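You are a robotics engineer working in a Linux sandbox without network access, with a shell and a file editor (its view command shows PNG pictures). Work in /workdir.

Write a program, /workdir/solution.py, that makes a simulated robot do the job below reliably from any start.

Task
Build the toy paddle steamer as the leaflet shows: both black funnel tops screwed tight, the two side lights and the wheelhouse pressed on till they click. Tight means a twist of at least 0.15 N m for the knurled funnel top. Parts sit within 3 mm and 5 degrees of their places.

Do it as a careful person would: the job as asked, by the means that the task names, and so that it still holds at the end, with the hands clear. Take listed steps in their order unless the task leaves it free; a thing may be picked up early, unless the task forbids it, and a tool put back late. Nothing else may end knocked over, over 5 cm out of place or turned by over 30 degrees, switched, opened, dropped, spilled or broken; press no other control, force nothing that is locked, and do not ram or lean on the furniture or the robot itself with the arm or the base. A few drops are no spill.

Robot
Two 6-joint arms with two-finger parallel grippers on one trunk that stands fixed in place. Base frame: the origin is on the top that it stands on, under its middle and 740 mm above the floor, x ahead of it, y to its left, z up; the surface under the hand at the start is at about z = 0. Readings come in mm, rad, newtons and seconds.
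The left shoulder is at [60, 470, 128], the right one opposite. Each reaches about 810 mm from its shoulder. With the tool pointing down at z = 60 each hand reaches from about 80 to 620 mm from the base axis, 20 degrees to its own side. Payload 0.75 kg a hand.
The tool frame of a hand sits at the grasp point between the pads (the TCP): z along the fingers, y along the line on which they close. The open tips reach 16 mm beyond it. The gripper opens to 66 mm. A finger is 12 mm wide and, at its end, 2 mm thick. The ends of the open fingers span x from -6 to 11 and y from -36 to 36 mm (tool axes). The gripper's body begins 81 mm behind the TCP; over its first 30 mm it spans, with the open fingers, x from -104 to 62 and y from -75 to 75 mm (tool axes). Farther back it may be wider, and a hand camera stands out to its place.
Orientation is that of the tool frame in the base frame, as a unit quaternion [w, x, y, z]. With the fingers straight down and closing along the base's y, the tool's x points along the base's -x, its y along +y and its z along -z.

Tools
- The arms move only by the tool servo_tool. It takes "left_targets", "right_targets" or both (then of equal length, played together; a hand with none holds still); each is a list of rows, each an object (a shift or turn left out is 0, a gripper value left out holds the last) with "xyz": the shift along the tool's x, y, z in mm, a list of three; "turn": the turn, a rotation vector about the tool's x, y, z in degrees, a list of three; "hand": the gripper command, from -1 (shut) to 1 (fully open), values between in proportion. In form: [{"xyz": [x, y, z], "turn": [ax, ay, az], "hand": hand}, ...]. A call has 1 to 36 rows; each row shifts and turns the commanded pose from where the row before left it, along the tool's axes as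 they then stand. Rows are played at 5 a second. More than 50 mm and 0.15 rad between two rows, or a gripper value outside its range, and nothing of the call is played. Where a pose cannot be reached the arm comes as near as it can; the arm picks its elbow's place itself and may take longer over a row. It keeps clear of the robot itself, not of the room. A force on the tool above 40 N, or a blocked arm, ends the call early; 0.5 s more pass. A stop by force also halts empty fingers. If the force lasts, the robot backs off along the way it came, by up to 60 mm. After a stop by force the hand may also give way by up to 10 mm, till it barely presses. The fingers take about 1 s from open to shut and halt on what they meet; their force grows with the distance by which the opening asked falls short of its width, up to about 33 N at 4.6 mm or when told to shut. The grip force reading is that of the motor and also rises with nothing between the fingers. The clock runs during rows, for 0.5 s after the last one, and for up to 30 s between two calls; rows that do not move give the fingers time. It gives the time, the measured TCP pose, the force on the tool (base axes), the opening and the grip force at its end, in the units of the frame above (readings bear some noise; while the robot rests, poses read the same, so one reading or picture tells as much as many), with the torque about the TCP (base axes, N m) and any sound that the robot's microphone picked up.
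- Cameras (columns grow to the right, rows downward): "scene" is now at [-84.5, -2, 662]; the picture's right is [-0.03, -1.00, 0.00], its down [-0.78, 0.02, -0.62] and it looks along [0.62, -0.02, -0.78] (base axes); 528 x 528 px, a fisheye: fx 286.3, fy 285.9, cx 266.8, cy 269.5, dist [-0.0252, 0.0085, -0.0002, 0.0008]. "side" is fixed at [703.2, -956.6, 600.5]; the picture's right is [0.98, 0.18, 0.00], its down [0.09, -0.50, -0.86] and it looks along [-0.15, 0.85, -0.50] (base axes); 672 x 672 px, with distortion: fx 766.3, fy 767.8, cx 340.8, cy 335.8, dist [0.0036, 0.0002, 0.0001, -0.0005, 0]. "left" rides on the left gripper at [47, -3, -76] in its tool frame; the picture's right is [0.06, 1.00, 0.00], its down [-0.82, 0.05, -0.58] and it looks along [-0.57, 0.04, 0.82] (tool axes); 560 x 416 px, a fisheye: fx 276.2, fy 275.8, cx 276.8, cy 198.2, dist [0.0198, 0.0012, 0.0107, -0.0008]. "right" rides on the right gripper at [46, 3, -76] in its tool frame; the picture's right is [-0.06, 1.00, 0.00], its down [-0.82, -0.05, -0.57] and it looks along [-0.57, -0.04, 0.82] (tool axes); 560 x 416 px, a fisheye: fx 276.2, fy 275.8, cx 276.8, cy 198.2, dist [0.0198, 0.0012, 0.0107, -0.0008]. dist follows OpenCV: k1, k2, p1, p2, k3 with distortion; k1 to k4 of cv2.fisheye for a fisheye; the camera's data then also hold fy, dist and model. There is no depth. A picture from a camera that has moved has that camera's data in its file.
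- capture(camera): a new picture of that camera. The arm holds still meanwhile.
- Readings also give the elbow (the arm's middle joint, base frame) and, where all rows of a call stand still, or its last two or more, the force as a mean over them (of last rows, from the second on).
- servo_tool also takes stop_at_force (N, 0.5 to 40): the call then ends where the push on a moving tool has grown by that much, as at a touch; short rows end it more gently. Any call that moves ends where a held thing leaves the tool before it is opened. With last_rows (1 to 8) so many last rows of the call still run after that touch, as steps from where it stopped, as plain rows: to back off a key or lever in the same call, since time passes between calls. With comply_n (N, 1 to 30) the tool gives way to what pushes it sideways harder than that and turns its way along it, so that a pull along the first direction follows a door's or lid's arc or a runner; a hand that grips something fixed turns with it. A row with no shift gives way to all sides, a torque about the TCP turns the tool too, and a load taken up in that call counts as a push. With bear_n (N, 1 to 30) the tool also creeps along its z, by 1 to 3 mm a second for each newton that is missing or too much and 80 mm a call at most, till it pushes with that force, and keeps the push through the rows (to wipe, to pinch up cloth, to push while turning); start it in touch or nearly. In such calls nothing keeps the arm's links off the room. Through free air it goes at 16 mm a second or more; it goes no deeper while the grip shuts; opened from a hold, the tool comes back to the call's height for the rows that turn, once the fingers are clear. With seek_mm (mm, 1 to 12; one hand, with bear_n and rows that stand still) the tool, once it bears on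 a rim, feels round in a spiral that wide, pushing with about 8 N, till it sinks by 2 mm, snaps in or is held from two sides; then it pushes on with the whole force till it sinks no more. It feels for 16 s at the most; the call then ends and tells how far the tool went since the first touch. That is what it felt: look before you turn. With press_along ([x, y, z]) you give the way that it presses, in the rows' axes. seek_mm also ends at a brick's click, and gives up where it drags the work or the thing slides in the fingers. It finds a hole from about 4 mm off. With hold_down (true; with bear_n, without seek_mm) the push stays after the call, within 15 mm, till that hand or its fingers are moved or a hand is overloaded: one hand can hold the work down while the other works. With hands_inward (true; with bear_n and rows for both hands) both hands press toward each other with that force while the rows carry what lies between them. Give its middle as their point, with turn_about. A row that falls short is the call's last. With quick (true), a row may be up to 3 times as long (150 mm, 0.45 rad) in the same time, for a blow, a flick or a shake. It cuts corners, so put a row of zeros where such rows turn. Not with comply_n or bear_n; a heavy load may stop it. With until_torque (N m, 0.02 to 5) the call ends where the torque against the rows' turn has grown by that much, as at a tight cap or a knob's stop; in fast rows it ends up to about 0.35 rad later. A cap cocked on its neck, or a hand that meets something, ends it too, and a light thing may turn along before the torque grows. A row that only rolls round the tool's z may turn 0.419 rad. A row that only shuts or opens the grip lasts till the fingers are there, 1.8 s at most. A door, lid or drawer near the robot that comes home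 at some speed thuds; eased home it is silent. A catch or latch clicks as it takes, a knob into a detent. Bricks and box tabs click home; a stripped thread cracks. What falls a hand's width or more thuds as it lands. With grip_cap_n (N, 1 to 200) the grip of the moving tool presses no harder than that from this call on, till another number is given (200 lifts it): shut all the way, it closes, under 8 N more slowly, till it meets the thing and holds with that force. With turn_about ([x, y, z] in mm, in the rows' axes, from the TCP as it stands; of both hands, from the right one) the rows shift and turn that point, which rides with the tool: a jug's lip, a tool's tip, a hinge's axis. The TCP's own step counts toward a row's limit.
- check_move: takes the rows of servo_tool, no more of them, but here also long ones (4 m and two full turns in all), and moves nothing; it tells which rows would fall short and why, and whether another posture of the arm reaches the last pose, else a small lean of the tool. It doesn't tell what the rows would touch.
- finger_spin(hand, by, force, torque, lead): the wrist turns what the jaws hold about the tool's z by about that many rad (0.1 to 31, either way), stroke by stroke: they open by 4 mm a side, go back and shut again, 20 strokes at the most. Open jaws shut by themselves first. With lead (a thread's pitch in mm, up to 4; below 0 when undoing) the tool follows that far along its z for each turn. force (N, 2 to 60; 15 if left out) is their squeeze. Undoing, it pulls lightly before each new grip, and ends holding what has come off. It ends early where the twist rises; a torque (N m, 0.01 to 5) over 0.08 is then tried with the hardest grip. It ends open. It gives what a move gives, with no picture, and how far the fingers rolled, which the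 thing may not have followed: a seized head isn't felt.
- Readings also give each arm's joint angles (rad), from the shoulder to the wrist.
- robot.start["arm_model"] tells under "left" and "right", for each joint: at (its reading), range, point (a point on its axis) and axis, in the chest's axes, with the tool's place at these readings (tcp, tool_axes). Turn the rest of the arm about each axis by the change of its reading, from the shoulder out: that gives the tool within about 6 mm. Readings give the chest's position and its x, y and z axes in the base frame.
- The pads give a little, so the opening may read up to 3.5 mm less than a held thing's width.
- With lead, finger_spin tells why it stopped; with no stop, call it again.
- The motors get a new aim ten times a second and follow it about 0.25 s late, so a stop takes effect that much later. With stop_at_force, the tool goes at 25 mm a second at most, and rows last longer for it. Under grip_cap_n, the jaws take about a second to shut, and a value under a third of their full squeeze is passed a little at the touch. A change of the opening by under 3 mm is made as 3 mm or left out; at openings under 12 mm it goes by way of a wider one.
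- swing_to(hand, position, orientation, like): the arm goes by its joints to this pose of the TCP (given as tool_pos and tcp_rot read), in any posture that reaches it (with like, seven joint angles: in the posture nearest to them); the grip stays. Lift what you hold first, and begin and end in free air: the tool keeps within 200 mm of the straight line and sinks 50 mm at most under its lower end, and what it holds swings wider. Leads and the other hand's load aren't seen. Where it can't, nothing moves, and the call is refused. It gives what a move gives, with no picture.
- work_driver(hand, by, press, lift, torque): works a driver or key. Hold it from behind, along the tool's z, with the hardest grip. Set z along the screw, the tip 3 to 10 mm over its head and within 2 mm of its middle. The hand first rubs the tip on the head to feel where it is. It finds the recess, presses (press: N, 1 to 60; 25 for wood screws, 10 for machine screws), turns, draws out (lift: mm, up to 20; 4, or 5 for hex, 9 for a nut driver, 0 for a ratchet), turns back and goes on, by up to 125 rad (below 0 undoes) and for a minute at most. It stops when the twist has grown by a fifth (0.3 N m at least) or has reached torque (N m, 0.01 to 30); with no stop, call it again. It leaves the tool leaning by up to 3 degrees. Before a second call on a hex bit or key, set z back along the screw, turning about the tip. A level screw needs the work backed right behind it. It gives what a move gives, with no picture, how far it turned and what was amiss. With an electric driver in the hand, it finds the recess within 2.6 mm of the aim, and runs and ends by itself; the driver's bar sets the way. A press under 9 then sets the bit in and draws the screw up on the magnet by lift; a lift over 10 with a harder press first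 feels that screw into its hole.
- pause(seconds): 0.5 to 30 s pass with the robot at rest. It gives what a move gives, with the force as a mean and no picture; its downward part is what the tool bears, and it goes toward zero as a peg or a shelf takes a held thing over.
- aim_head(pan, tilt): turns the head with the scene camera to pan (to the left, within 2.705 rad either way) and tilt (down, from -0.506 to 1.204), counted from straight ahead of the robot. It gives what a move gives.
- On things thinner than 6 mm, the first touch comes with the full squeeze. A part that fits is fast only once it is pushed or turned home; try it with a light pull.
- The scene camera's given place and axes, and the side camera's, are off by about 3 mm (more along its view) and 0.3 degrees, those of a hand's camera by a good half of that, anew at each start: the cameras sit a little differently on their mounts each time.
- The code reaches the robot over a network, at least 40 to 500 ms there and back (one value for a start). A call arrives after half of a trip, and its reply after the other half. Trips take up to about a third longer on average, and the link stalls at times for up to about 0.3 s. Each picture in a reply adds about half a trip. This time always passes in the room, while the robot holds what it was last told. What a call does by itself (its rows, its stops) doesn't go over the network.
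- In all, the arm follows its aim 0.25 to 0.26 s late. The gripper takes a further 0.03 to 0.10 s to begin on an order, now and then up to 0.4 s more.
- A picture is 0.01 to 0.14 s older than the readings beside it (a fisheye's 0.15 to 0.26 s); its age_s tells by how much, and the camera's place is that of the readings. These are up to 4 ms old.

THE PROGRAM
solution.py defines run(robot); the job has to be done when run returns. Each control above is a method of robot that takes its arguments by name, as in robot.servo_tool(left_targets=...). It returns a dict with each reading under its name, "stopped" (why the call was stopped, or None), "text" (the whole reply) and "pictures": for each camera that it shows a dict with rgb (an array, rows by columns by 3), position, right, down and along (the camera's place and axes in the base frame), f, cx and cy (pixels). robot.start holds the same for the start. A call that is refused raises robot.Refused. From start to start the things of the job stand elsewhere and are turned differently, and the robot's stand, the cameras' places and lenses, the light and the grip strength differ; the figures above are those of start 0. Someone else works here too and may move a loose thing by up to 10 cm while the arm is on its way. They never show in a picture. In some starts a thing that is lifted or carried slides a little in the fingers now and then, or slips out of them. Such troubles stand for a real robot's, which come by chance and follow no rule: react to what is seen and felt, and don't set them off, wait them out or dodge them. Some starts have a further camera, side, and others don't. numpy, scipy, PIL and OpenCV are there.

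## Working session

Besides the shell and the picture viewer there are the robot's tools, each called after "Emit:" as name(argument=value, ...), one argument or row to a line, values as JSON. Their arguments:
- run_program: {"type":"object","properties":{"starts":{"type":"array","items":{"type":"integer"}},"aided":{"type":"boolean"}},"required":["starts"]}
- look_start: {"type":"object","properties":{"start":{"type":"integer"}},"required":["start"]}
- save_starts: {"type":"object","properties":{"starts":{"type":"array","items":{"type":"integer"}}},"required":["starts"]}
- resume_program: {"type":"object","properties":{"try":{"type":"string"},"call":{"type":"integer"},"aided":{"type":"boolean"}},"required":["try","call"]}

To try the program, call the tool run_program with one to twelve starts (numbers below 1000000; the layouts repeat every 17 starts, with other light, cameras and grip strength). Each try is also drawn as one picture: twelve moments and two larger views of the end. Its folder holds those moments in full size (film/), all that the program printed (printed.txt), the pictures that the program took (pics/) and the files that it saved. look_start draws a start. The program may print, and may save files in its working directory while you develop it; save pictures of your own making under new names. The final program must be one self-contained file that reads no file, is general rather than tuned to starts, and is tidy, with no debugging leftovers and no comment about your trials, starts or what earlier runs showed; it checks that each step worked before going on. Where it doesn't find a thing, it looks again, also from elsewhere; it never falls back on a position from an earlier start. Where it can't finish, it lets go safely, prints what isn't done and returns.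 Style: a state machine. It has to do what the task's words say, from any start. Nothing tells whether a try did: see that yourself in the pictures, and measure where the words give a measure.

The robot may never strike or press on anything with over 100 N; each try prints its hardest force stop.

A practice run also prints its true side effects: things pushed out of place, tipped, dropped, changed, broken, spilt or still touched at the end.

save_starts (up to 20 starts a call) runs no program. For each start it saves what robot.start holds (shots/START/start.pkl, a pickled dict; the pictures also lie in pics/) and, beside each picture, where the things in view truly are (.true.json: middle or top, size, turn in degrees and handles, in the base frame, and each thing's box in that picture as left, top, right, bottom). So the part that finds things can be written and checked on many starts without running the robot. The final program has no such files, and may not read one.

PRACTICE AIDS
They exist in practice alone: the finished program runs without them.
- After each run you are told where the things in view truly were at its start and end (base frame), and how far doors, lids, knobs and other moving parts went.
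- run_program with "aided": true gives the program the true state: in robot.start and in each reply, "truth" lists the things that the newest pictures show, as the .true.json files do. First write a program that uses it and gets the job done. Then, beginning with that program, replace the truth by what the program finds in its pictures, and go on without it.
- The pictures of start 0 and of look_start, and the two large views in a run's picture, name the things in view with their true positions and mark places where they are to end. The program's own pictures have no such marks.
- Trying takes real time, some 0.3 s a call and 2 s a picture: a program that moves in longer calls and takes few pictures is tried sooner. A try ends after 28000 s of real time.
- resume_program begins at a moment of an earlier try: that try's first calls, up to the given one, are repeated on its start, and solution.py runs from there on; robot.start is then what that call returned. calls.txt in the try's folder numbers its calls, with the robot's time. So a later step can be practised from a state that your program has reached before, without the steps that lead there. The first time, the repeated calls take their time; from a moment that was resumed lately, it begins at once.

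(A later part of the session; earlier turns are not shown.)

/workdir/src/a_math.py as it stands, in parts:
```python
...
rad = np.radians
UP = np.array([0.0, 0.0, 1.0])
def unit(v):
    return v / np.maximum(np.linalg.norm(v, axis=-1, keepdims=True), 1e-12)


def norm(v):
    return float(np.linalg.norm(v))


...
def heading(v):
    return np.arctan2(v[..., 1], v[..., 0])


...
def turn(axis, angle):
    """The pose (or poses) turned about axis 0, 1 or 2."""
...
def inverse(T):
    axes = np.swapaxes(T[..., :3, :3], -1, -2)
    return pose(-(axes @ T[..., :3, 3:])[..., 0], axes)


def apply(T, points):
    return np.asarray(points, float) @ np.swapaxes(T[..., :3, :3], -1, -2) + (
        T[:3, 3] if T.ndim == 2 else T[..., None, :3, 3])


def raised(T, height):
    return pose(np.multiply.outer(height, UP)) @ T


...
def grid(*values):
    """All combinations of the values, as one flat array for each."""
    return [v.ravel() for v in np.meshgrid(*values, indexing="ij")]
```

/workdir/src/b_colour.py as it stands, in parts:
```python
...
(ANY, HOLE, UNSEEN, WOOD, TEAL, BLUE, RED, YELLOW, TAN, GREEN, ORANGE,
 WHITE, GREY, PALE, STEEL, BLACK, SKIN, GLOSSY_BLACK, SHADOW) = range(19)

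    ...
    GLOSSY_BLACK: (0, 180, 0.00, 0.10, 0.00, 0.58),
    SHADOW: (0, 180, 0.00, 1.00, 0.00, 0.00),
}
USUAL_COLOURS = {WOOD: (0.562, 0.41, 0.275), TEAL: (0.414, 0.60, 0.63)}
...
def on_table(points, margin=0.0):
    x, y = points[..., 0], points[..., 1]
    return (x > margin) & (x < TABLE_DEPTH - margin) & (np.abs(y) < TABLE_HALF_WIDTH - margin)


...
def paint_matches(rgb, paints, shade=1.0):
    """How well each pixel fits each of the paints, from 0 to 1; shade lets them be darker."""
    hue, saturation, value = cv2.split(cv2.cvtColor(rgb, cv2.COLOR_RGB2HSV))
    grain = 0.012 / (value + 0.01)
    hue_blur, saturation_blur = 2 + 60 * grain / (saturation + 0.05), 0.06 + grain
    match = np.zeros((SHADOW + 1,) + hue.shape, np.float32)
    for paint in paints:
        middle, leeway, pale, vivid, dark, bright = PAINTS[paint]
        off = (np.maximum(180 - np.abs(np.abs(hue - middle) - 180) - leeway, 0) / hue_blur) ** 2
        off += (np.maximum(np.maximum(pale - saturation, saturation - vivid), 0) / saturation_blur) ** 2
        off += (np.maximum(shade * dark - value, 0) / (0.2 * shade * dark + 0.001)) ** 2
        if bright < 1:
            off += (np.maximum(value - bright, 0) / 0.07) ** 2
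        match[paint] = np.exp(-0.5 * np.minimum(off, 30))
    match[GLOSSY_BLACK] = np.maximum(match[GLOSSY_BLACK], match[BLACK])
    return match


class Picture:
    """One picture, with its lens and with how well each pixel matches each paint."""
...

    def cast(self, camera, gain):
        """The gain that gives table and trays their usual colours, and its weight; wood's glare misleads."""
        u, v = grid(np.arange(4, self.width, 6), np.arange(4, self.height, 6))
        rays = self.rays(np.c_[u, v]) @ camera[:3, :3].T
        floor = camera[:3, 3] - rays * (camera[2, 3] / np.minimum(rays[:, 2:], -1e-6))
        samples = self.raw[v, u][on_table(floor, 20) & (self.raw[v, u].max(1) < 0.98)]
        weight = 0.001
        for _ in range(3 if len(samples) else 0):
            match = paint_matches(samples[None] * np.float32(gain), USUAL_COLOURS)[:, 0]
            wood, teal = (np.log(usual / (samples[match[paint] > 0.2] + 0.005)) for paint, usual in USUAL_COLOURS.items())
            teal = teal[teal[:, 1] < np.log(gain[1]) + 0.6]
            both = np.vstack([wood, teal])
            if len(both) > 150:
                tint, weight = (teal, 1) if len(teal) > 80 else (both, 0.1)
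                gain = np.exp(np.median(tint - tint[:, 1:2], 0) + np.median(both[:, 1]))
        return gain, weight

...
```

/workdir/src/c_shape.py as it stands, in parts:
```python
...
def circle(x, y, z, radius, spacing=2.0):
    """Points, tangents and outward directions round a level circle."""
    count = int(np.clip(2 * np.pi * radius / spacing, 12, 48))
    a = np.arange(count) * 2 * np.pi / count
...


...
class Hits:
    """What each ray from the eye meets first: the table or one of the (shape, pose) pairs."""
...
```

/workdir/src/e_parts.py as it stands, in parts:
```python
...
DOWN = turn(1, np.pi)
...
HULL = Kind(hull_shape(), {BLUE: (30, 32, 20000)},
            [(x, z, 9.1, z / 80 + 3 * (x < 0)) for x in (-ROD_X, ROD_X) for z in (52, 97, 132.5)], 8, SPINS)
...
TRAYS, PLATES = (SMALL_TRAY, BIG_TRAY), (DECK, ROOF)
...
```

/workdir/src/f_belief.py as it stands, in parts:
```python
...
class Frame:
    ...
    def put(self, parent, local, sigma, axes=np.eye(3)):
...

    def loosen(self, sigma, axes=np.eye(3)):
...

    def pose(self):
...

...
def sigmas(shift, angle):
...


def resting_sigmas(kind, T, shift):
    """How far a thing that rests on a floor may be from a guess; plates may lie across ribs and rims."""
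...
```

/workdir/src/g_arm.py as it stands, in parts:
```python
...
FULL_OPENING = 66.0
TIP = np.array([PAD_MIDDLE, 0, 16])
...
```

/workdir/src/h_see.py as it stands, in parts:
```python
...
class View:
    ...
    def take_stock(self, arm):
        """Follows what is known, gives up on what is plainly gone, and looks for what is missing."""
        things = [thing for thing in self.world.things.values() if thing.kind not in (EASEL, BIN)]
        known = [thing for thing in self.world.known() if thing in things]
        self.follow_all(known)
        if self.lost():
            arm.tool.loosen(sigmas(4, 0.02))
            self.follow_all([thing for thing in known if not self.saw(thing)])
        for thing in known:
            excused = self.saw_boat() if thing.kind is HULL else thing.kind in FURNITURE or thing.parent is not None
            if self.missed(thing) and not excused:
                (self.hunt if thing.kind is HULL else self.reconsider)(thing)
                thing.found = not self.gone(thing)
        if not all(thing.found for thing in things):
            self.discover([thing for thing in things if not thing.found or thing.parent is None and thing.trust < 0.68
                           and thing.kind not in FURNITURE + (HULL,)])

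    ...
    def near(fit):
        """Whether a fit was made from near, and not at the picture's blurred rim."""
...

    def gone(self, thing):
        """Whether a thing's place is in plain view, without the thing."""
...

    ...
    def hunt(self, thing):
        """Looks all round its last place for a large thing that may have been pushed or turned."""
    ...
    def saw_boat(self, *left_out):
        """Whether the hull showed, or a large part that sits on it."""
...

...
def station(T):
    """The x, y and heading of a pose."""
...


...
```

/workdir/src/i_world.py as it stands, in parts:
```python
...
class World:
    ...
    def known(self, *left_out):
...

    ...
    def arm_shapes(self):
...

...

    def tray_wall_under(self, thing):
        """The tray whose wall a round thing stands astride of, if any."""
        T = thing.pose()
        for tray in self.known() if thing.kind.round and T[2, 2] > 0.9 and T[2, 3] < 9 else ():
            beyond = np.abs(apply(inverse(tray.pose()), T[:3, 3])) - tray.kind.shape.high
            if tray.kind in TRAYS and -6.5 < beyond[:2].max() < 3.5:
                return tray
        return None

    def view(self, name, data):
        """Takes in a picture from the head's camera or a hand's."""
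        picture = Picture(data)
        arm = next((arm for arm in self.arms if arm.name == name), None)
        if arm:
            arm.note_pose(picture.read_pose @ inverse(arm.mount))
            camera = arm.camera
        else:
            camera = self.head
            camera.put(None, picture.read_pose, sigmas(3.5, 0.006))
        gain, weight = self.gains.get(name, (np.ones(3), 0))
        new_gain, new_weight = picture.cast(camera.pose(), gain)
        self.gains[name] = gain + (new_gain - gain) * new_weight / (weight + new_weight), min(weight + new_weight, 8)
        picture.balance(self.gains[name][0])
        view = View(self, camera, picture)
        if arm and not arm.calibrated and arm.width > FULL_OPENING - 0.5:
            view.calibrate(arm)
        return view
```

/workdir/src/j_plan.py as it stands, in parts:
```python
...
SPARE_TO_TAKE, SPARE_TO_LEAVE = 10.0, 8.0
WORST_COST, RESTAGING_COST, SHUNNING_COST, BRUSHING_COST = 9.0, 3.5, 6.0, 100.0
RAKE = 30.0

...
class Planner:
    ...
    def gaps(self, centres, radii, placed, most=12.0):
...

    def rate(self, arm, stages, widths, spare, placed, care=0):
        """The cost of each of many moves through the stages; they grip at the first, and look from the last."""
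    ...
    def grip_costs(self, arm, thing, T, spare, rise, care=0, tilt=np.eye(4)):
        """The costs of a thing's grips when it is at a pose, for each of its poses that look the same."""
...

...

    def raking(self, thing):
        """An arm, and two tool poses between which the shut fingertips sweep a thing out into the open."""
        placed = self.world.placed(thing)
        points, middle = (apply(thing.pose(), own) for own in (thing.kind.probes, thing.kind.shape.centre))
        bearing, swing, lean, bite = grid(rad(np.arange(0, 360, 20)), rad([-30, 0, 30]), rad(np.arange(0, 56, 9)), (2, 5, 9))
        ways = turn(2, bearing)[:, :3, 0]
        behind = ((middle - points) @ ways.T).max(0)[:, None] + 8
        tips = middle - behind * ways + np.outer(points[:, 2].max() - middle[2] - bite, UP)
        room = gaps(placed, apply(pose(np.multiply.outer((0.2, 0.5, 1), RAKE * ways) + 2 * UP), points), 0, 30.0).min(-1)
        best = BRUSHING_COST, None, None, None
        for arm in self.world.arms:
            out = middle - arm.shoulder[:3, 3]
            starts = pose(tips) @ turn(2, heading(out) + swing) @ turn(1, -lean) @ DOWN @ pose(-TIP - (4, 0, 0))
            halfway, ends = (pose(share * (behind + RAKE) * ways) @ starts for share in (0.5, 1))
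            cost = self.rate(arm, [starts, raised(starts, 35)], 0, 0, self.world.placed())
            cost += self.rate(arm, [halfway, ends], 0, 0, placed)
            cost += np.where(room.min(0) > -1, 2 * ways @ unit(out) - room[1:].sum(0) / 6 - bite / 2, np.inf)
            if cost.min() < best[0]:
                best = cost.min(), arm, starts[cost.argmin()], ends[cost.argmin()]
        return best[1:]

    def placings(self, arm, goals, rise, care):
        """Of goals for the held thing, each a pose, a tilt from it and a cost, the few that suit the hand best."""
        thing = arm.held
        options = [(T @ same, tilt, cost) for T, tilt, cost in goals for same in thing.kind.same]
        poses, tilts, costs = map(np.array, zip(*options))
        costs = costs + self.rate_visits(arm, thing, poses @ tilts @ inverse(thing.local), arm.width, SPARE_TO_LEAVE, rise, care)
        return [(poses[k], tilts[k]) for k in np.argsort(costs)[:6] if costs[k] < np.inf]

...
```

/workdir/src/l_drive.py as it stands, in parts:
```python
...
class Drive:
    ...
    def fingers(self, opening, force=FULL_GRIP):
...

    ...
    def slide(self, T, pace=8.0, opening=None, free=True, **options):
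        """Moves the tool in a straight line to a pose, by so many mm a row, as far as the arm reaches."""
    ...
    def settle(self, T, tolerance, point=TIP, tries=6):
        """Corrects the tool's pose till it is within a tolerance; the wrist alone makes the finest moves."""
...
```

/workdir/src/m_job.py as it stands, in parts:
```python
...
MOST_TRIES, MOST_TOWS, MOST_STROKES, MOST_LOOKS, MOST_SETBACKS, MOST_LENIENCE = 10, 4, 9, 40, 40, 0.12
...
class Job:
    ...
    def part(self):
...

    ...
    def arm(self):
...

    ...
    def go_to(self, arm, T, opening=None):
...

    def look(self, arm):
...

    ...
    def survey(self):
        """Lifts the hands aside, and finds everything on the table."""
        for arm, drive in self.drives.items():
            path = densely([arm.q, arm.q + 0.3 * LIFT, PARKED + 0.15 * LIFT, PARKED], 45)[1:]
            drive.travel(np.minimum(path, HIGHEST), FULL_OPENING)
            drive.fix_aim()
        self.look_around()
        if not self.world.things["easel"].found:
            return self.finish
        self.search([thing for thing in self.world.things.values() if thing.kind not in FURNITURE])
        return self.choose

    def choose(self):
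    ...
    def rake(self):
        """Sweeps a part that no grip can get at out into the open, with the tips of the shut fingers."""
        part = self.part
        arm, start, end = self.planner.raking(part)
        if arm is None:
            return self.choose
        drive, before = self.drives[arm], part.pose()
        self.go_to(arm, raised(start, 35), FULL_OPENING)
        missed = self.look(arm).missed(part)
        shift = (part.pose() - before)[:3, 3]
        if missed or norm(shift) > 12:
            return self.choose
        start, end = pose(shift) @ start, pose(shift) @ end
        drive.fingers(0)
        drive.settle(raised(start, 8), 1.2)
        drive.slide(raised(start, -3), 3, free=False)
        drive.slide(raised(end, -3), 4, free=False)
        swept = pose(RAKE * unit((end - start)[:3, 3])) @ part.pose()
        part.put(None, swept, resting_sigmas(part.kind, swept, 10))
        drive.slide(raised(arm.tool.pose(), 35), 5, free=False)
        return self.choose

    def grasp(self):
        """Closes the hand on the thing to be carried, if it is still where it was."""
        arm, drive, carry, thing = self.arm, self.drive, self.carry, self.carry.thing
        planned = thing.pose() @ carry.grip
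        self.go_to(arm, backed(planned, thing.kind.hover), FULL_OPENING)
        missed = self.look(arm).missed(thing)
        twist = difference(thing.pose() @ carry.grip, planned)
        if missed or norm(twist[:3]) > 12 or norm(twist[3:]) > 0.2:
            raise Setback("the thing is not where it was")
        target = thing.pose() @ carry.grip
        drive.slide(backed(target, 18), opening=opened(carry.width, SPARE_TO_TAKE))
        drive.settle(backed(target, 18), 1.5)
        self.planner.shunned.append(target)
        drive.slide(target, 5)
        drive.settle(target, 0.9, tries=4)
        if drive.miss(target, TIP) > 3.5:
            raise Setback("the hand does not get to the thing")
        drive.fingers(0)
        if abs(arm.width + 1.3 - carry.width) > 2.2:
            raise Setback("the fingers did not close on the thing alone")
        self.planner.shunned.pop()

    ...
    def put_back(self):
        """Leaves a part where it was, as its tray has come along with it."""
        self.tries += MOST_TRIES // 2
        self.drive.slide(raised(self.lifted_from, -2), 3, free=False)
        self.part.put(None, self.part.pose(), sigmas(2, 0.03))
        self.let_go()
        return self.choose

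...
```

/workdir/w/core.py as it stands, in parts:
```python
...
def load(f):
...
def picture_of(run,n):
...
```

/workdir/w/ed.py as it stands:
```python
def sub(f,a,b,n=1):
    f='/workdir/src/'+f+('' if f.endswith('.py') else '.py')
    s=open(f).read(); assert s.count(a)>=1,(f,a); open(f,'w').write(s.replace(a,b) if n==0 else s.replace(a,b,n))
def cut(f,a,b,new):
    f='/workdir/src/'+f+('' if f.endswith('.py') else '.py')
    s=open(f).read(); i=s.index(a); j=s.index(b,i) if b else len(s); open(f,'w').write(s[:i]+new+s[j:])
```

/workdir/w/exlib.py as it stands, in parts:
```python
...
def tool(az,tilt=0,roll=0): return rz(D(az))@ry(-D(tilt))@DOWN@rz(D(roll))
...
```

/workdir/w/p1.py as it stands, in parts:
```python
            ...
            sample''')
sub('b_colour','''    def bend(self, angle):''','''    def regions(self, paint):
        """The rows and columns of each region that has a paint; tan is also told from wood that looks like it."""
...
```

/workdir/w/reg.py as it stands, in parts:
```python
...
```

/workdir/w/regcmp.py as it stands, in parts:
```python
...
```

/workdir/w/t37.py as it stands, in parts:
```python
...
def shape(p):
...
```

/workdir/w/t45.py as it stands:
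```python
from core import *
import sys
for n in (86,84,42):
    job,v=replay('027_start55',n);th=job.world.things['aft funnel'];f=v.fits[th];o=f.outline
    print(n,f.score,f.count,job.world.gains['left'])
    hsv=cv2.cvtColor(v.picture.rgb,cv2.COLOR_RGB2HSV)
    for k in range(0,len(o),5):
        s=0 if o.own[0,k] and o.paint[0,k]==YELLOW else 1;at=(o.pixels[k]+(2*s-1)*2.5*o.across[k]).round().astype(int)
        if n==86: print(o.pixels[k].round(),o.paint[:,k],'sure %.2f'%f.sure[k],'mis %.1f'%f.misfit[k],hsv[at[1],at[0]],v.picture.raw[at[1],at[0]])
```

```bash
cd /workdir/w; cat > t47.py <<'EOF'
from core import *
import sys
for run in sorted(glob.glob('../runs/027_start*'))+sorted(glob.glob('../runs/026_start*')):
    G={'left':[],'right':[]}
    for f in sorted(glob.glob(run+'/w*.pkl'))[::(1 if '46' in run else 4)]:
        job=load(f)
        for k in G:
            if k in job.world.gains and (not G[k] or not np.allclose(G[k][-1][1],job.world.gains[k][0])): G[k].append((f[-7:-4],job.world.gains[k][0]))
    for k in G:
        a=np.array([g for _,g in G[k]]);t=a/a[:,1:2]
        print(run[8:],k,'G',np.percentile(a[:,1],[0,50,100]),'R/G',np.percentile(t[:,0],[0,50,100]),'B/G',np.percentile(t[:,2],[0,50,100]))
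    if '46' in run: print(' '.join('%s:%.2f/%.2f/%.2f'%(n,*g) for n,g in G['left']))
EOF
python t47.py
```

```text
027_start36 left G [0.89 0.93 1.03] R/G [0.94 0.97 1.  ] B/G [0.98 1.01 1.01]
027_start36 right G [0.88 0.92 0.98] R/G [1.05 1.09 1.12] B/G [0.94 0.95 0.96]
027_start40 left G [0.86 0.97 1.08] R/G [0.96 0.98 1.02] B/G [0.98 1.01 1.01]
027_start40 right G [0.81 0.85 0.87] R/G [1.05 1.05 1.06] B/G [0.95 0.95 0.96]
027_start42 left G [0.9  0.97 1.13] R/G [0.97 1.02 1.08] B/G [0.99 1.01 1.02]
027_start42 right G [0.97 1.01 1.07] R/G [0.97 0.99 1.01] B/G [1.02 1.03 1.04]
027_start43 left G [0.91 0.98 1.94] R/G [0.99 1.01 1.02] B/G [1. 1. 1.]
027_start43 right G [0.88 0.92 0.95] R/G [0.95 0.97 0.98] B/G [0.99 1.   1.01]
027_start44 left G [0.88 0.91 0.96] R/G [0.93 0.95 0.97] B/G [1.   1.01 1.01]
027_start44 right G [1.06 1.11 1.21] R/G [1.   1.01 1.02] B/G [0.99 0.99 1.  ]
027_start45 left G [0.96 1.06 1.59] R/G [0.95 0.99 1.01] B/G [1.   1.   1.01]
027_start45 right G [0.93 0.96 1.02] R/G [0.96 1.01 1.02] B/G [0.99 0.99 1.  ]
027_start46 left G [0.78 0.89 1.68] R/G [0.99 1.05 1.16] B/G [0.87 0.99 1.02]
027_start46 right G [0.95 0.99 1.03] R/G [0.96 1.   1.02] B/G [1.01 1.02 1.03]
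008:0.83/0.82/0.84 009:0.78/0.78/0.80 010:0.80/0.81/0.82 011:0.78/0.79/0.81 015:0.80/0.80/0.81 016:0.83/0.83/0.84 029:0.83/0.83/0.85 030:0.83/0.82/0.84 031:0.83/0.82/0.84 032:0.83/0.82/0.84 033:0.83/0.82/0.84 034:0.83/0.82/0.84 035:0.83/0.82/0.83 036:0.84/0.83/0.84 037:0.84/0.82/0.84 038:0.86/0.83/0.84 039:0.87/0.85/0.86 040:0.87/0.84/0.85 041:0.87/0.84/0.85 042:0.87/0.84/0.85 043:0.88/0.85/0.86 044:0.91/0.87/0.87 045:0.94/0.89/0.89 046:0.99/0.93/0.91 047:1.02/0.96/0.93 048:1.07/1.00/0.96 049:1.13/1.04/0.99 050:1.19/1.09/1.03 051:1.26/1.14/1.06 052:1.33/1.19/1.10 053:1.40/1.24/1.14 054:1.48/1.31/1.19 055:1.57/1.38/1.24 056:1.66/1.45/1.29 057:1.75/1.52/1.34 058:1.84/1.58/1.39 080:1.72/1.50/1.32 081:1.81/1.57/1.38 082:1.90/1.64/1.42 083:1.78/1.54/1.35 084:1.68/1.46/1.29 085:1.76/1.53/1.35 086:1.84/1.60/1.40 087:1.92/1.68/1.46 088:1.81/1.59/1.40 089:1.71/1.51/1.34 090:1.62/1.44/1.30 091:1.70/1.50/1.34 092:1.71/1.51/1.34 093:1.62/1.44/1.29 094:1.70/1.50/1.33 095:1.60/1.42/1.27 096:1.51/1.35/1.22 097:1.44/1.29/1.18 098:1.39/1.25/1.15 099:1.41/1.26/1.17 100:1.42/1.27/1.18 101:1.41/1.26/1.17 102:1.41/1.26/1.17 103:1.40/1.26/1.16 104:1.40/1.25/1.16 105:1.34/1.20/1.12 106:1.28/1.16/1.09 107:1.23/1.12/1.06 108:1.19/1.09/1.04 109:1.15/1.06/1.01 110:1.11/1.03/0.99 111:1.08/1.01/0.97 112:1.05/0.98/0.95 113:1.02/0.95/0.93 114:1.00/0.94/0.92 115:0.98/0.92/0.91 116:0.96/0.91/0.90 117:0.94/0.89/0.88 118:0.93/0.88/0.88 119:0.92/0.88/0.88 120:0.91/0.87/0.87 121:0.89/0.86/0.86 122:0.89/0.85/0.86 123:0.88/0.85/0.86 124:0.89/0.86/0.86 125:0.92/0.88/0.88 126:0.91/0.87/0.87 127:0.90/0.86/0.86 129:0.89/0.85/0.85 130:0.87/0.84/0.84 131:0.86/0.83/0.84 132:0.86/0.83/0.83 133:0.86/0.83/0.84 134:0.85/0.83/0.84 135:0.84/0.82/0.83 136:0.84/0.82/0.83 137:0.86/0.84/0.85 138:0.85/0.83/0.84 139:0.86/0.84/0.85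 140:0.86/0.84/0.85 141:0.85/0.84/0.85 142:0.84/0.83/0.84 143:0.84/0.82/0.84 144:0.83/0.82/0.83 145:0.83/0.82/0.84
027_start50 left G [1.01 1.07 1.12] R/G [0.94 0.96 0.97] B/G [1.03 1.03 1.03]
027_start50 right G [0.95 1.   1.22] R/G [1.09 1.11 1.12] B/G [0.96 0.97 0.98]
027_start54 left G [0.82 0.93 1.  ] R/G [0.95 0.96 0.99] B/G [0.98 1.   1.  ]
027_start54 right G [0.9  0.92 0.94] R/G [0.96 0.99 1.01] B/G [0.97 0.98 0.99]
027_start55 left G [0.88 0.92 0.97] R/G [0.87 0.93 0.94] B/G [1.03 1.03 1.03]
027_start55 right G [0.88 0.93 0.97] R/G [0.95 0.97 0.98] B/G [0.99 1.   1.  ]
027_start58 left G [0.99 1.04 1.16] R/G [0.96 1.   1.03] B/G [0.98 0.99 1.  ]
027_start58 right G [0.96 1.03 1.06] R/G [1.   1.01 1.02] B/G [0.99 0.99 0.99]
027_start64 left G [1.   1.06 1.37] R/G [0.93 0.94 0.98] B/G [1.04 1.05 1.05]
027_start64 right G [0.98 1.02 1.08] R/G [0.97 0.99 1.02] B/G [1.   1.   1.01]
026_start19 left G [0.93 0.99 1.11] R/G [0.94 0.97 0.99] B/G [0.97 0.99 0.99]
026_start19 right G [1.03 1.06 1.12] R/G [1.03 1.05 1.08] B/G [0.96 0.97 0.97]
026_start27 left G [0.93 1.   1.04] R/G [0.99 1.01 1.03] B/G [0.98 0.99 0.99]
026_start27 right G [0.91 0.93 0.98] R/G [0.96 0.98 0.99] B/G [1.   1.01 1.01]
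026_start31 left G [0.9  0.95 1.03] R/G [0.93 0.95 0.97] B/G [1.   1.01 1.01]
026_start31 right G [0.83 0.86 0.91] R/G [0.97 0.99 1.01] B/G [0.98 0.99 0.99]
026_start32 left G [0.83 0.91 1.03] R/G [0.9  0.94 0.96] B/G [0.98 1.   1.01]
026_start32 right G [0.89 0.91 0.95] R/G [0.99 1.01 1.02] B/G [0.95 0.97 0.97]
026_start33 left G [0.98 0.99 1.03] R/G [0.95 0.97 0.98] B/G [0.97 0.98 0.99]
026_start33 right G [1.13 1.17 1.27] R/G [1.12 1.13 1.16] B/G [0.92 0.92 0.92]
026_start34 left G [0.91 1.   1.31] R/G [0.94 0.96 0.99] B/G [1.01 1.01 1.01]
026_start34 right G [0.96 0.98 1.02] R/G [1.04 1.05 1.07] B/G [0.97 0.97 0.97]
026_start35 left G [0.86 0.97 1.15] R/G [0.96 1.02 1.06] B/G [0.98 0.99 1.  ]
026_start35 right G [0.93 0.97 1.14] R/G [1.   1.01 1.02] B/G [0.98 0.99 0.99]
026_start37 left G [0.8 0.8 0.8] R/G [0.99 0.99 0.99] B/G [1.02 1.02 1.02]
026_start37 right G [0.86 0.88 0.9 ] R/G [0.93 0.95 0.96] B/G [1.02 1.02 1.03]
026_start38 left G [0.98 1.05 1.27] R/G [0.97 1.   1.02] B/G [1. 1. 1.]
026_start38 right G [0.95 1.   1.03] R/G [0.96 1.   1.01] B/G [0.99 1.   1.  ]
026_start39 left G [1.06 1.07 1.08] R/G [1.02 1.02 1.03] B/G [0.98 0.98 0.98]
026_start39 right G [0.94 0.95 1.  ] R/G [1.   1.02 1.03] B/G [0.98 0.98 0.99]
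026_start41 left G [0.88 0.98 1.31] R/G [0.95 0.98 1.  ] B/G [0.96 0.97 0.97]
026_start41 right G [0.9  0.94 0.97] R/G [0.99 1.   1.01] B/G [1.01 1.01 1.01]
026_start47 left G [0.82 0.86 0.89] R/G [1.01 1.04 1.07] B/G [0.96 0.96 0.96]
026_start47 right G [0.94 0.95 0.99] R/G [0.99 1.02 1.03] B/G [0.96 0.96 0.96]
```

```bash
cd /workdir/w; cat > t48.py <<'EOF'
from core import *
import sys
ims=[]
for run,n in (('027_start46',36),('027_start46',44),('027_start46',52),('027_start46',81),('027_start43',None),('027_start45',None)):
    run='/workdir/runs/'+run
    if n is None:
        n=max(range(20,130,3),key=lambda k:load(f'{run}/w{k:03d}.pkl').world.gains.get('left',([0,0],))[0][1])-2
    job,name,data=picture_of(run,n);p=Picture(data);arm=[a for a in job.world.arms if a.name==name][0]
    camera=arm.camera.pose();gain=job.world.gains[name][0]
    u, v = grid(np.arange(4, p.width, 6), np.arange(4, p.height, 6))
    rays = p.rays(np.c_[u, v]) @ camera[:3, :3].T
    floor = camera[:3, 3] - rays * (camera[2, 3] / np.minimum(rays[:, 2:], -1e-6))
    ok=on_table(floor, 20) & (p.raw[v, u].max(1) < 0.98)
    m=paint_matches(p.raw[v,u][None]*np.float32(gain),USUAL_COLOURS)[:,0]
    im=np.uint8(np.clip(p.raw[:,:,::-1]*255,0,255)).copy()
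    for k in np.flatnonzero(ok):
        if m[WOOD,k]>.2: cv2.circle(im,(int(u[k]),int(v[k])),1,(0,0,255),-1)
        if m[TEAL,k]>.2: cv2.circle(im,(int(u[k]),int(v[k])),1,(255,0,255),-1)
    print(run,n,name,gain,p.cast(camera,gain));ims.append(im)
cv2.imwrite('t.png',np.vstack([np.hstack(ims[:3]),np.hstack(ims[3:])]))
EOF
python t48.py
```

```text
/workdir/runs/027_start46 36 left [0.84 0.83 0.84] (array([0.85, 0.81, 0.82]), 1)
/workdir/runs/027_start46 44 left [0.91 0.87 0.87] (array([3.23, 2.62, 2.03]), 0.1)
/workdir/runs/027_start46 52 left [1.33 1.19 1.1 ] (array([7.01, 5.53, 4.24]), 0.1)
/workdir/runs/027_start46 81 left [1.81 1.57 1.38] (array([9.1 , 7.  , 4.75]), 0.1)
/workdir/runs/027_start43 60 right [0.93 0.95 0.95] (array([0.92, 1.  , 1.01]), 1)
/workdir/runs/027_start45 75 left [1.37 1.37 1.37] (array([2.52, 2.49, 2.49]), 1)
```

View /workdir/w/t.png

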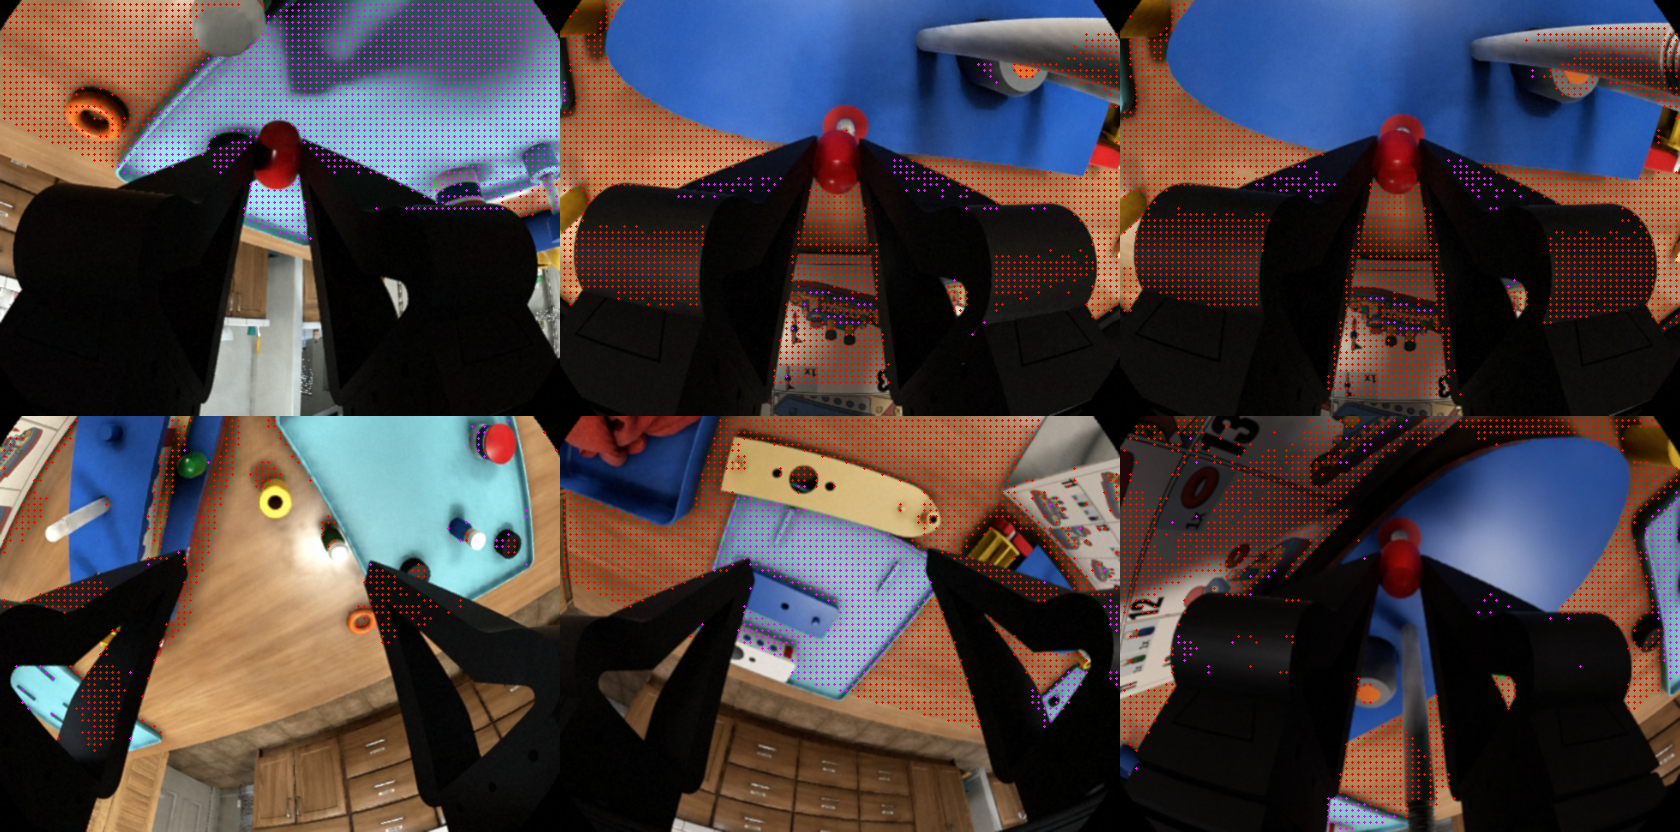

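```bash
cd /workdir/w; cat > e61.py <<'EOF'
from ed import *
sub('b_colour','''    def cast(self, camera, gain):
        """The gain that gives table and trays their usual colours, and its weight; wood's glare misleads."""
''','''    def cast(self, camera, gain, placed):
        """The gain that gives table and trays their usual colours, and its weight.

        The placed shapes are left out, and so are deep shadows; wood's glare misleads.
        """
''')
sub('b_colour','''        samples = self.raw[v, u][on_table(floor, 20) & (self.raw[v, u].max(1) < 0.98)]
''','''        lit = np.abs(self.raw[v, u].max(1) - 0.62) < 0.36
        samples = self.raw[v, u][on_table(floor, 20) & lit & (Hits(placed, camera[:3, 3], rays).body < 0)]
''')
sub('i_world','''        new_gain, new_weight = picture.cast(camera.pose(), gain)
''','''        placed = [thing.placed() for thing in self.known() if thing.kind not in TRAYS] + self.arm_shapes()
        new_gain, new_weight = picture.cast(camera.pose(), gain, placed)
''')
EOF
python e61.py; cat > t49.py <<'EOF'
from core import *
import core,sys,functools
core.calls=functools.lru_cache(2)(core.calls)
for run in sys.argv[1:]:
    run='/workdir/runs/'+run;G={};H={'left':[],'right':[]};N={'left':[],'right':[]}
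    for n in range(1,len(glob.glob(run+'/w*.pkl'))+1):
        job,name,data=picture_of(run,n);w=job.world;p=Picture(data);arm=[a for a in w.arms if a.name==name][0]
        gain,weight=G.get(name,(np.ones(3),0))
        placed = [thing.placed() for thing in w.known() if thing.kind not in TRAYS] + w.arm_shapes()
        g,k=p.cast(arm.camera.pose(),gain,placed)
        G[name]=gain+(g-gain)*k/(weight+k),min(weight+k,8);H[name].append(G[name][0]);N[name].append(g)
    for k in H:
        for a in (np.array(H[k]),np.array(N[k])):
            t=a/a[:,1:2];print(run[-11:],k,'G',np.percentile(a[:,1],[0,50,100]),'R/G',np.percentile(t[:,0],[0,50,100]),'B/G',np.percentile(t[:,2],[0,50,100]))
EOF
(python t49.py 027_start46 027_start43 027_start55 > o1.txt &  python t49.py 027_start45 027_start64 026_start33 > o2.txt; wait); cat o1.txt o2.txt
```

```text
027_start46 left G [0.78 0.8  0.84] R/G [0.99 1.03 1.03] B/G [1.01 1.02 1.02]
027_start46 left G [0.7  0.81 1.02] R/G [0.97 1.02 1.09] B/G [0.92 1.02 1.04]
027_start46 right G [0.94 0.98 1.02] R/G [0.97 1.   1.02] B/G [1.02 1.02 1.03]
027_start46 right G [0.83 0.95 1.26] R/G [0.93 1.02 1.11] B/G [0.97 1.02 1.04]
027_start43 left G [0.9  0.96 1.  ] R/G [0.97 1.01 1.03] B/G [0.99 1.   1.  ]
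027_start43 left G [0.8  0.93 1.23] R/G [0.94 1.01 1.1 ] B/G [0.93 1.   1.01]
027_start43 right G [0.86 0.89 0.97] R/G [0.94 0.97 0.98] B/G [1.   1.   1.01]
027_start43 right G [0.74 0.87 1.09] R/G [0.91 0.99 1.06] B/G [0.92 1.   1.02]
027_start55 left G [0.88 0.91 0.95] R/G [0.87 0.93 0.95] B/G [1.03 1.03 1.03]
027_start55 left G [0.82 0.92 1.16] R/G [0.87 0.93 0.99] B/G [1.02 1.03 1.03]
027_start55 right G [0.85 0.89 0.94] R/G [0.94 0.97 0.99] B/G [1. 1. 1.]
027_start55 right G [0.68 0.87 1.17] R/G [0.9  0.98 1.08] B/G [0.91 1.   1.01]
027_start45 left G [0.93 1.   1.12] R/G [0.94 0.99 1.01] B/G [1.   1.   1.01]
027_start45 left G [0.84 0.99 1.29] R/G [0.92 0.99 1.08] B/G [0.93 1.   1.01]
027_start45 right G [0.91 0.94 1.02] R/G [0.96 1.   1.02] B/G [0.99 1.   1.  ]
027_start45 right G [0.76 0.92 1.08] R/G [0.94 1.02 1.06] B/G [0.91 1.   1.01]
027_start64 left G [0.98 1.01 1.04] R/G [0.91 0.94 0.98] B/G [1.04 1.05 1.05]
027_start64 left G [0.87 1.01 1.38] R/G [0.9  0.95 1.01] B/G [0.97 1.05 1.07]
027_start64 right G [0.98 1.02 1.07] R/G [0.97 0.99 1.02] B/G [1.   1.   1.01]
027_start64 right G [0.7  0.98 1.39] R/G [0.93 0.99 1.11] B/G [0.85 1.   1.02]
026_start33 left G [0.96 0.98 1.02] R/G [0.94 0.97 0.99] B/G [0.97 0.98 0.99]
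026_start33 left G [0.88 1.01 1.21] R/G [0.89 1.   1.11] B/G [0.85 0.98 1.  ]
026_start33 right G [1.1  1.16 1.23] R/G [1.09 1.13 1.15] B/G [0.92 0.92 0.93]
026_start33 right G [0.96 1.08 1.78] R/G [1.08 1.11 1.25] B/G [0.89 0.92 0.93]
```

```bash
cd /workdir/w; (python reg.py A 0 & python reg.py A 1; wait) 2>&1 | tail -5; cat > e62.py <<'EOF'
from ed import *
sub('b_colour',' WHITE, GREY, PALE, STEEL, BLACK, SKIN, GLOSSY_BLACK, SHADOW) = range(19)',' WHITE, GREY, PALE, STEEL, BLACK, SKIN, GLOSSY_BLACK, GLARING_YELLOW, SHADOW) = range(20)')
sub('b_colour','''    SHADOW: (0, 180''','''    GLARING_YELLOW: (52, 6, 0.33, 1.00, 0.30, 1.00),
    SHADOW: (0, 180''')
sub('b_colour','''    match[GLOSSY_BLACK] = np.maximum(match[GLOSSY_BLACK], match[BLACK])
''','''    match[GLOSSY_BLACK] = np.maximum(match[GLOSSY_BLACK], match[BLACK])
    match[YELLOW] = np.maximum(match[YELLOW], match[GLARING_YELLOW])
''')
EOF
ls -la reg_A*
```

```text
-rw-r--r-- 1 agent agent 333436 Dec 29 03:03 reg_A_0.pkl
-rw-r--r-- 1 agent agent 492426 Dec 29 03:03 reg_A_1.pkl
```

```bash
cd /workdir/w; python e62.py; (python reg.py B 0 & python reg.py B 1; wait) 2>&1 | tail -5; python regcmp.py A B | grep -v "0.00$"; python t45.py | grep "^[0-9]"
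```

```text
boiler        n  31 score 0.61 -> 0.61  p10 0.46 -> 0.46 good  29 ->  29  d50 0.01
paddle wheel  n  56 score 0.65 -> 0.65  p10 0.55 -> 0.55 good  56 ->  56  d50 0.01
cabin         n  39 score 0.67 -> 0.67  p10 0.51 -> 0.51 good  35 ->  35  d50 0.01
aft funnel    n  46 score 0.73 -> 0.74  p10 0.62 -> 0.62 good  45 ->  45  d50 0.01
fore funnel   n  45 score 0.73 -> 0.74  p10 0.60 -> 0.62 good  43 ->  43  d50 0.01
86 0.6011178451179479 55.0 (array([0.87, 0.94, 0.96]), 8)
84 0.6509274688589733 48.0 (array([0.88, 0.95, 0.98]), 8)
42 0.6889163327503293 78.0 (array([0.87, 0.93, 0.96]), 8)
```

```bash
cd /workdir/w; cat > e63.py <<'EOF'
from ed import *
cut('j_plan','    def raking(self, thing):','    def placings(','''    def raking(self, thing):
        """An arm, a tool pose from which its shut fingertips sweep a thing to where it can be gripped, and the sweep."""
        arms, placed = self.world.arms, self.world.placed(thing)
        points, middle = (apply(thing.pose(), own) for own in (thing.kind.probes, thing.kind.shape.centre))
        swing, lean, bite = grid(rad([-30, 0, 30]), rad(np.arange(0, 56, 9)), (4, 8, 12))
        best = BRUSHING_COST, None, None, None
        for bearing, length in zip(*grid(rad(np.arange(0, 360, 20)), RAKES)):
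            way = turn(2, bearing)[:3, 0]
            room = gaps(placed, apply(pose(np.outer(np.linspace(5, length, 8), way) + 2 * UP), points), 0).min(1)
            if room.min() < -1:
                continue
            swept = pose(length * way) @ thing.pose()
            grip = min(self.grip_costs(arm, thing, swept, SPARE_TO_TAKE, 25).min() for arm in arms)
            behind = ((middle - points) @ way).max() + RUN_UP
            tips = middle - behind * way + np.outer(points[:, 2].max() - middle[2] - bite, UP)
            for arm in arms:
                out = middle - arm.shoulder[:3, 3]
                starts = pose(tips) @ turn(2, heading(out) + swing) @ turn(1, -lean) @ DOWN @ pose(-TIP - (4, 0, 0))
                sweep = [pose(far * way - 1.5 * UP) @ starts for far in np.r_[0:18:3, np.linspace(18, RUN_UP + length, 4)]]
                cost = self.rate(arm, [starts, raised(starts, 35)], 0, 0, self.world.placed()) + self.rate(arm, sweep, 0, 0, placed)
                cost += min(grip, 20) + 2 * way @ unit(out) - room[-1] / 6 + length / 25 - bite / 3
                if cost.min() < best[0]:
                    best = cost.min(), arm, starts[cost.argmin()], (RUN_UP + length) * way
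        return best[1:]

''')
sub('j_plan','RAKE = 30.0','RUN_UP, RAKES = 8.0, (25.0, 45.0, 70.0)')
cut('m_job','        arm, start, end = self.planner.raking(part)','    def grasp(self):','''        arm, start, sweep = self.planner.raking(part)
        if arm is None:
            return self.choose
        drive, before = self.drives[arm], part.pose()
        self.go_to(arm, raised(start, 35), FULL_OPENING)
        missed = self.look(arm).missed(part)
        shift = (part.pose() - before)[:3, 3]
        if missed or norm(shift) > 12:
            return self.choose
        start = pose(shift) @ start
        drive.fingers(0)
        drive.settle(raised(start, 8), 1.2)
        drive.slide(raised(start, -1), 3, free=False)
        drive.slide(pose(sweep) @ raised(start, -1), 4, free=False)
        swept = pose(sweep - RUN_UP * unit(sweep)) @ part.pose()
        part.put(None, swept, resting_sigmas(part.kind, swept, 10))
        self.world.doubt_trays()
        drive.slide(raised(arm.tool.pose(), 35), 5, free=False)
        return self.choose

''')
sub('i_world','''    def tray_wall_under(''','''    def doubt_trays(self):
        """Allows for a shove that the trays may have had."""
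        for thing in self.known():
            if thing.kind in TRAYS:
                thing.loosen(sigmas((4, 4, 0), (0, 0, 0.02)))

    def tray_wall_under(''')
sub('m_job','''            return self.finish
        if self.carry is None:
''','''            return self.finish
        self.world.doubt_trays()
        if self.carry is None:
''')
sub('m_job','''        self.tries += MOST_TRIES // 2
''','''        self.tries += MOST_TRIES // 2
        self.world.doubt_trays()
''')
cut('h_see','            excused = self.saw_boat() if','        if not all(thing.found for thing in things):','''            excused = self.saw_boat() if thing.kind is HULL else thing.parent is not None
            if excused or not self.missed(thing):
                continue
            if thing.kind not in TRAYS:
                (self.hunt if thing.kind is HULL else self.reconsider)(thing)
                thing.found = not self.gone(thing)
            elif self.near(self.fits[thing]) and self.fits[thing].count > 80:
                self.hunt(thing)
''')
EOF
python e63.py; cat > t50.py <<'EOF'
from core import *
import sys,time
for f in sys.argv[1:]:
    job=load(f);w=job.world;p=job.planner;p.restless=0;p.shunned=[]
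    th=job.part;print(th.name,th.pose()[:3,3], station(w.things['small tray'].pose())*(1,1,57.3), apply(inverse(w.things['small tray'].pose()),th.pose()[:3,3]))
    t=time.time();arm,start,sweep=p.raking(th);print(time.time()-t)
    if arm is None: print(None);continue
    print(arm.name,apply(start,TIP),np.degrees(np.arccos(-start[2,2])),sweep)
    T=pose(sweep-RUN_UP*unit(sweep))@th.pose();print([p.grip_costs(a,th,T,SPARE_TO_TAKE,25).min() for a in w.arms])
EOF
ls ../runs/027_start36/s06* ; python t50.py ../runs/027_start36/s0619_choose.pkl ../runs/027_start36/s0650_choose.pkl; ls ../runs/*/s*rake.pkl
```

```text
../runs/027_start36/s0609_tighten.pkl
../runs/027_start36/s0615_release.pkl
../runs/027_start36/s0617_verify.pkl
../runs/027_start36/s0619_choose.pkl
../runs/027_start36/s0619_inspect.pkl
../runs/027_start36/s0622_choose.pkl
../runs/027_start36/s0622_inspect.pkl
../runs/027_start36/s0625_rake.pkl
../runs/027_start36/s0633_choose.pkl
../runs/027_start36/s0633_inspect.pkl
../runs/027_start36/s0636_choose.pkl
../runs/027_start36/s0636_inspect.pkl
../runs/027_start36/s0639_rake.pkl
../runs/027_start36/s0647_choose.pkl
../runs/027_start36/s0647_inspect.pkl
../runs/027_start36/s0650_choose.pkl
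../runs/027_start36/s0650_inspect.pkl
../runs/027_start36/s0653_rake.pkl
../runs/027_start36/s0663_choose.pkl
../runs/027_start36/s0663_inspect.pkl
../runs/027_start36/s0666_choose.pkl
../runs/027_start36/s0666_inspect.pkl
../runs/027_start36/s0669_choose.pkl
../runs/027_start36/s0669_inspect.pkl
../runs/027_start36/s0669_rake.pkl
../runs/027_start36/s0672_choose.pkl
../runs/027_start36/s0672_inspect.pkl
../runs/027_start36/s0675_choose.pkl
../runs/027_start36/s0675_finish.pkl
../runs/027_start36/s0675_rake.pkl
fore top [661.87  82.12  -0.27] [554.57 197.92  -0.07] [ 107.43 -115.68   -0.39]
1.588916540145874
left [685.43  88.11  13.45] 45.00000000000001 [-73.3  -26.68   0.  ]
[np.float64(2.1361537075000774), np.float64(inf)]
fore top [623.91   8.32  -0.65] [554.79 198.75  -0.02] [  69.17 -190.41   -0.52]
2.9014792442321777
left [622.36 -15.5   12.98] 45.00000000000001 [ 5.73 32.5   0.  ]
[np.float64(3.2581933820332463), np.float64(inf)]
../runs/026_start19/s0638_rake.pkl
../runs/026_start19/s0653_rake.pkl
../runs/026_start19/s0667_rake.pkl
../runs/026_start19/s0682_rake.pkl
../runs/026_start19/s0696_rake.pkl
../runs/027_start36/s0625_rake.pkl
../runs/027_start36/s0639_rake.pkl
../runs/027_start36/s0653_rake.pkl
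../runs/027_start36/s0669_rake.pkl
../runs/027_start36/s0675_rake.pkl
../runs/027_start55/s0212_rake.pkl
```

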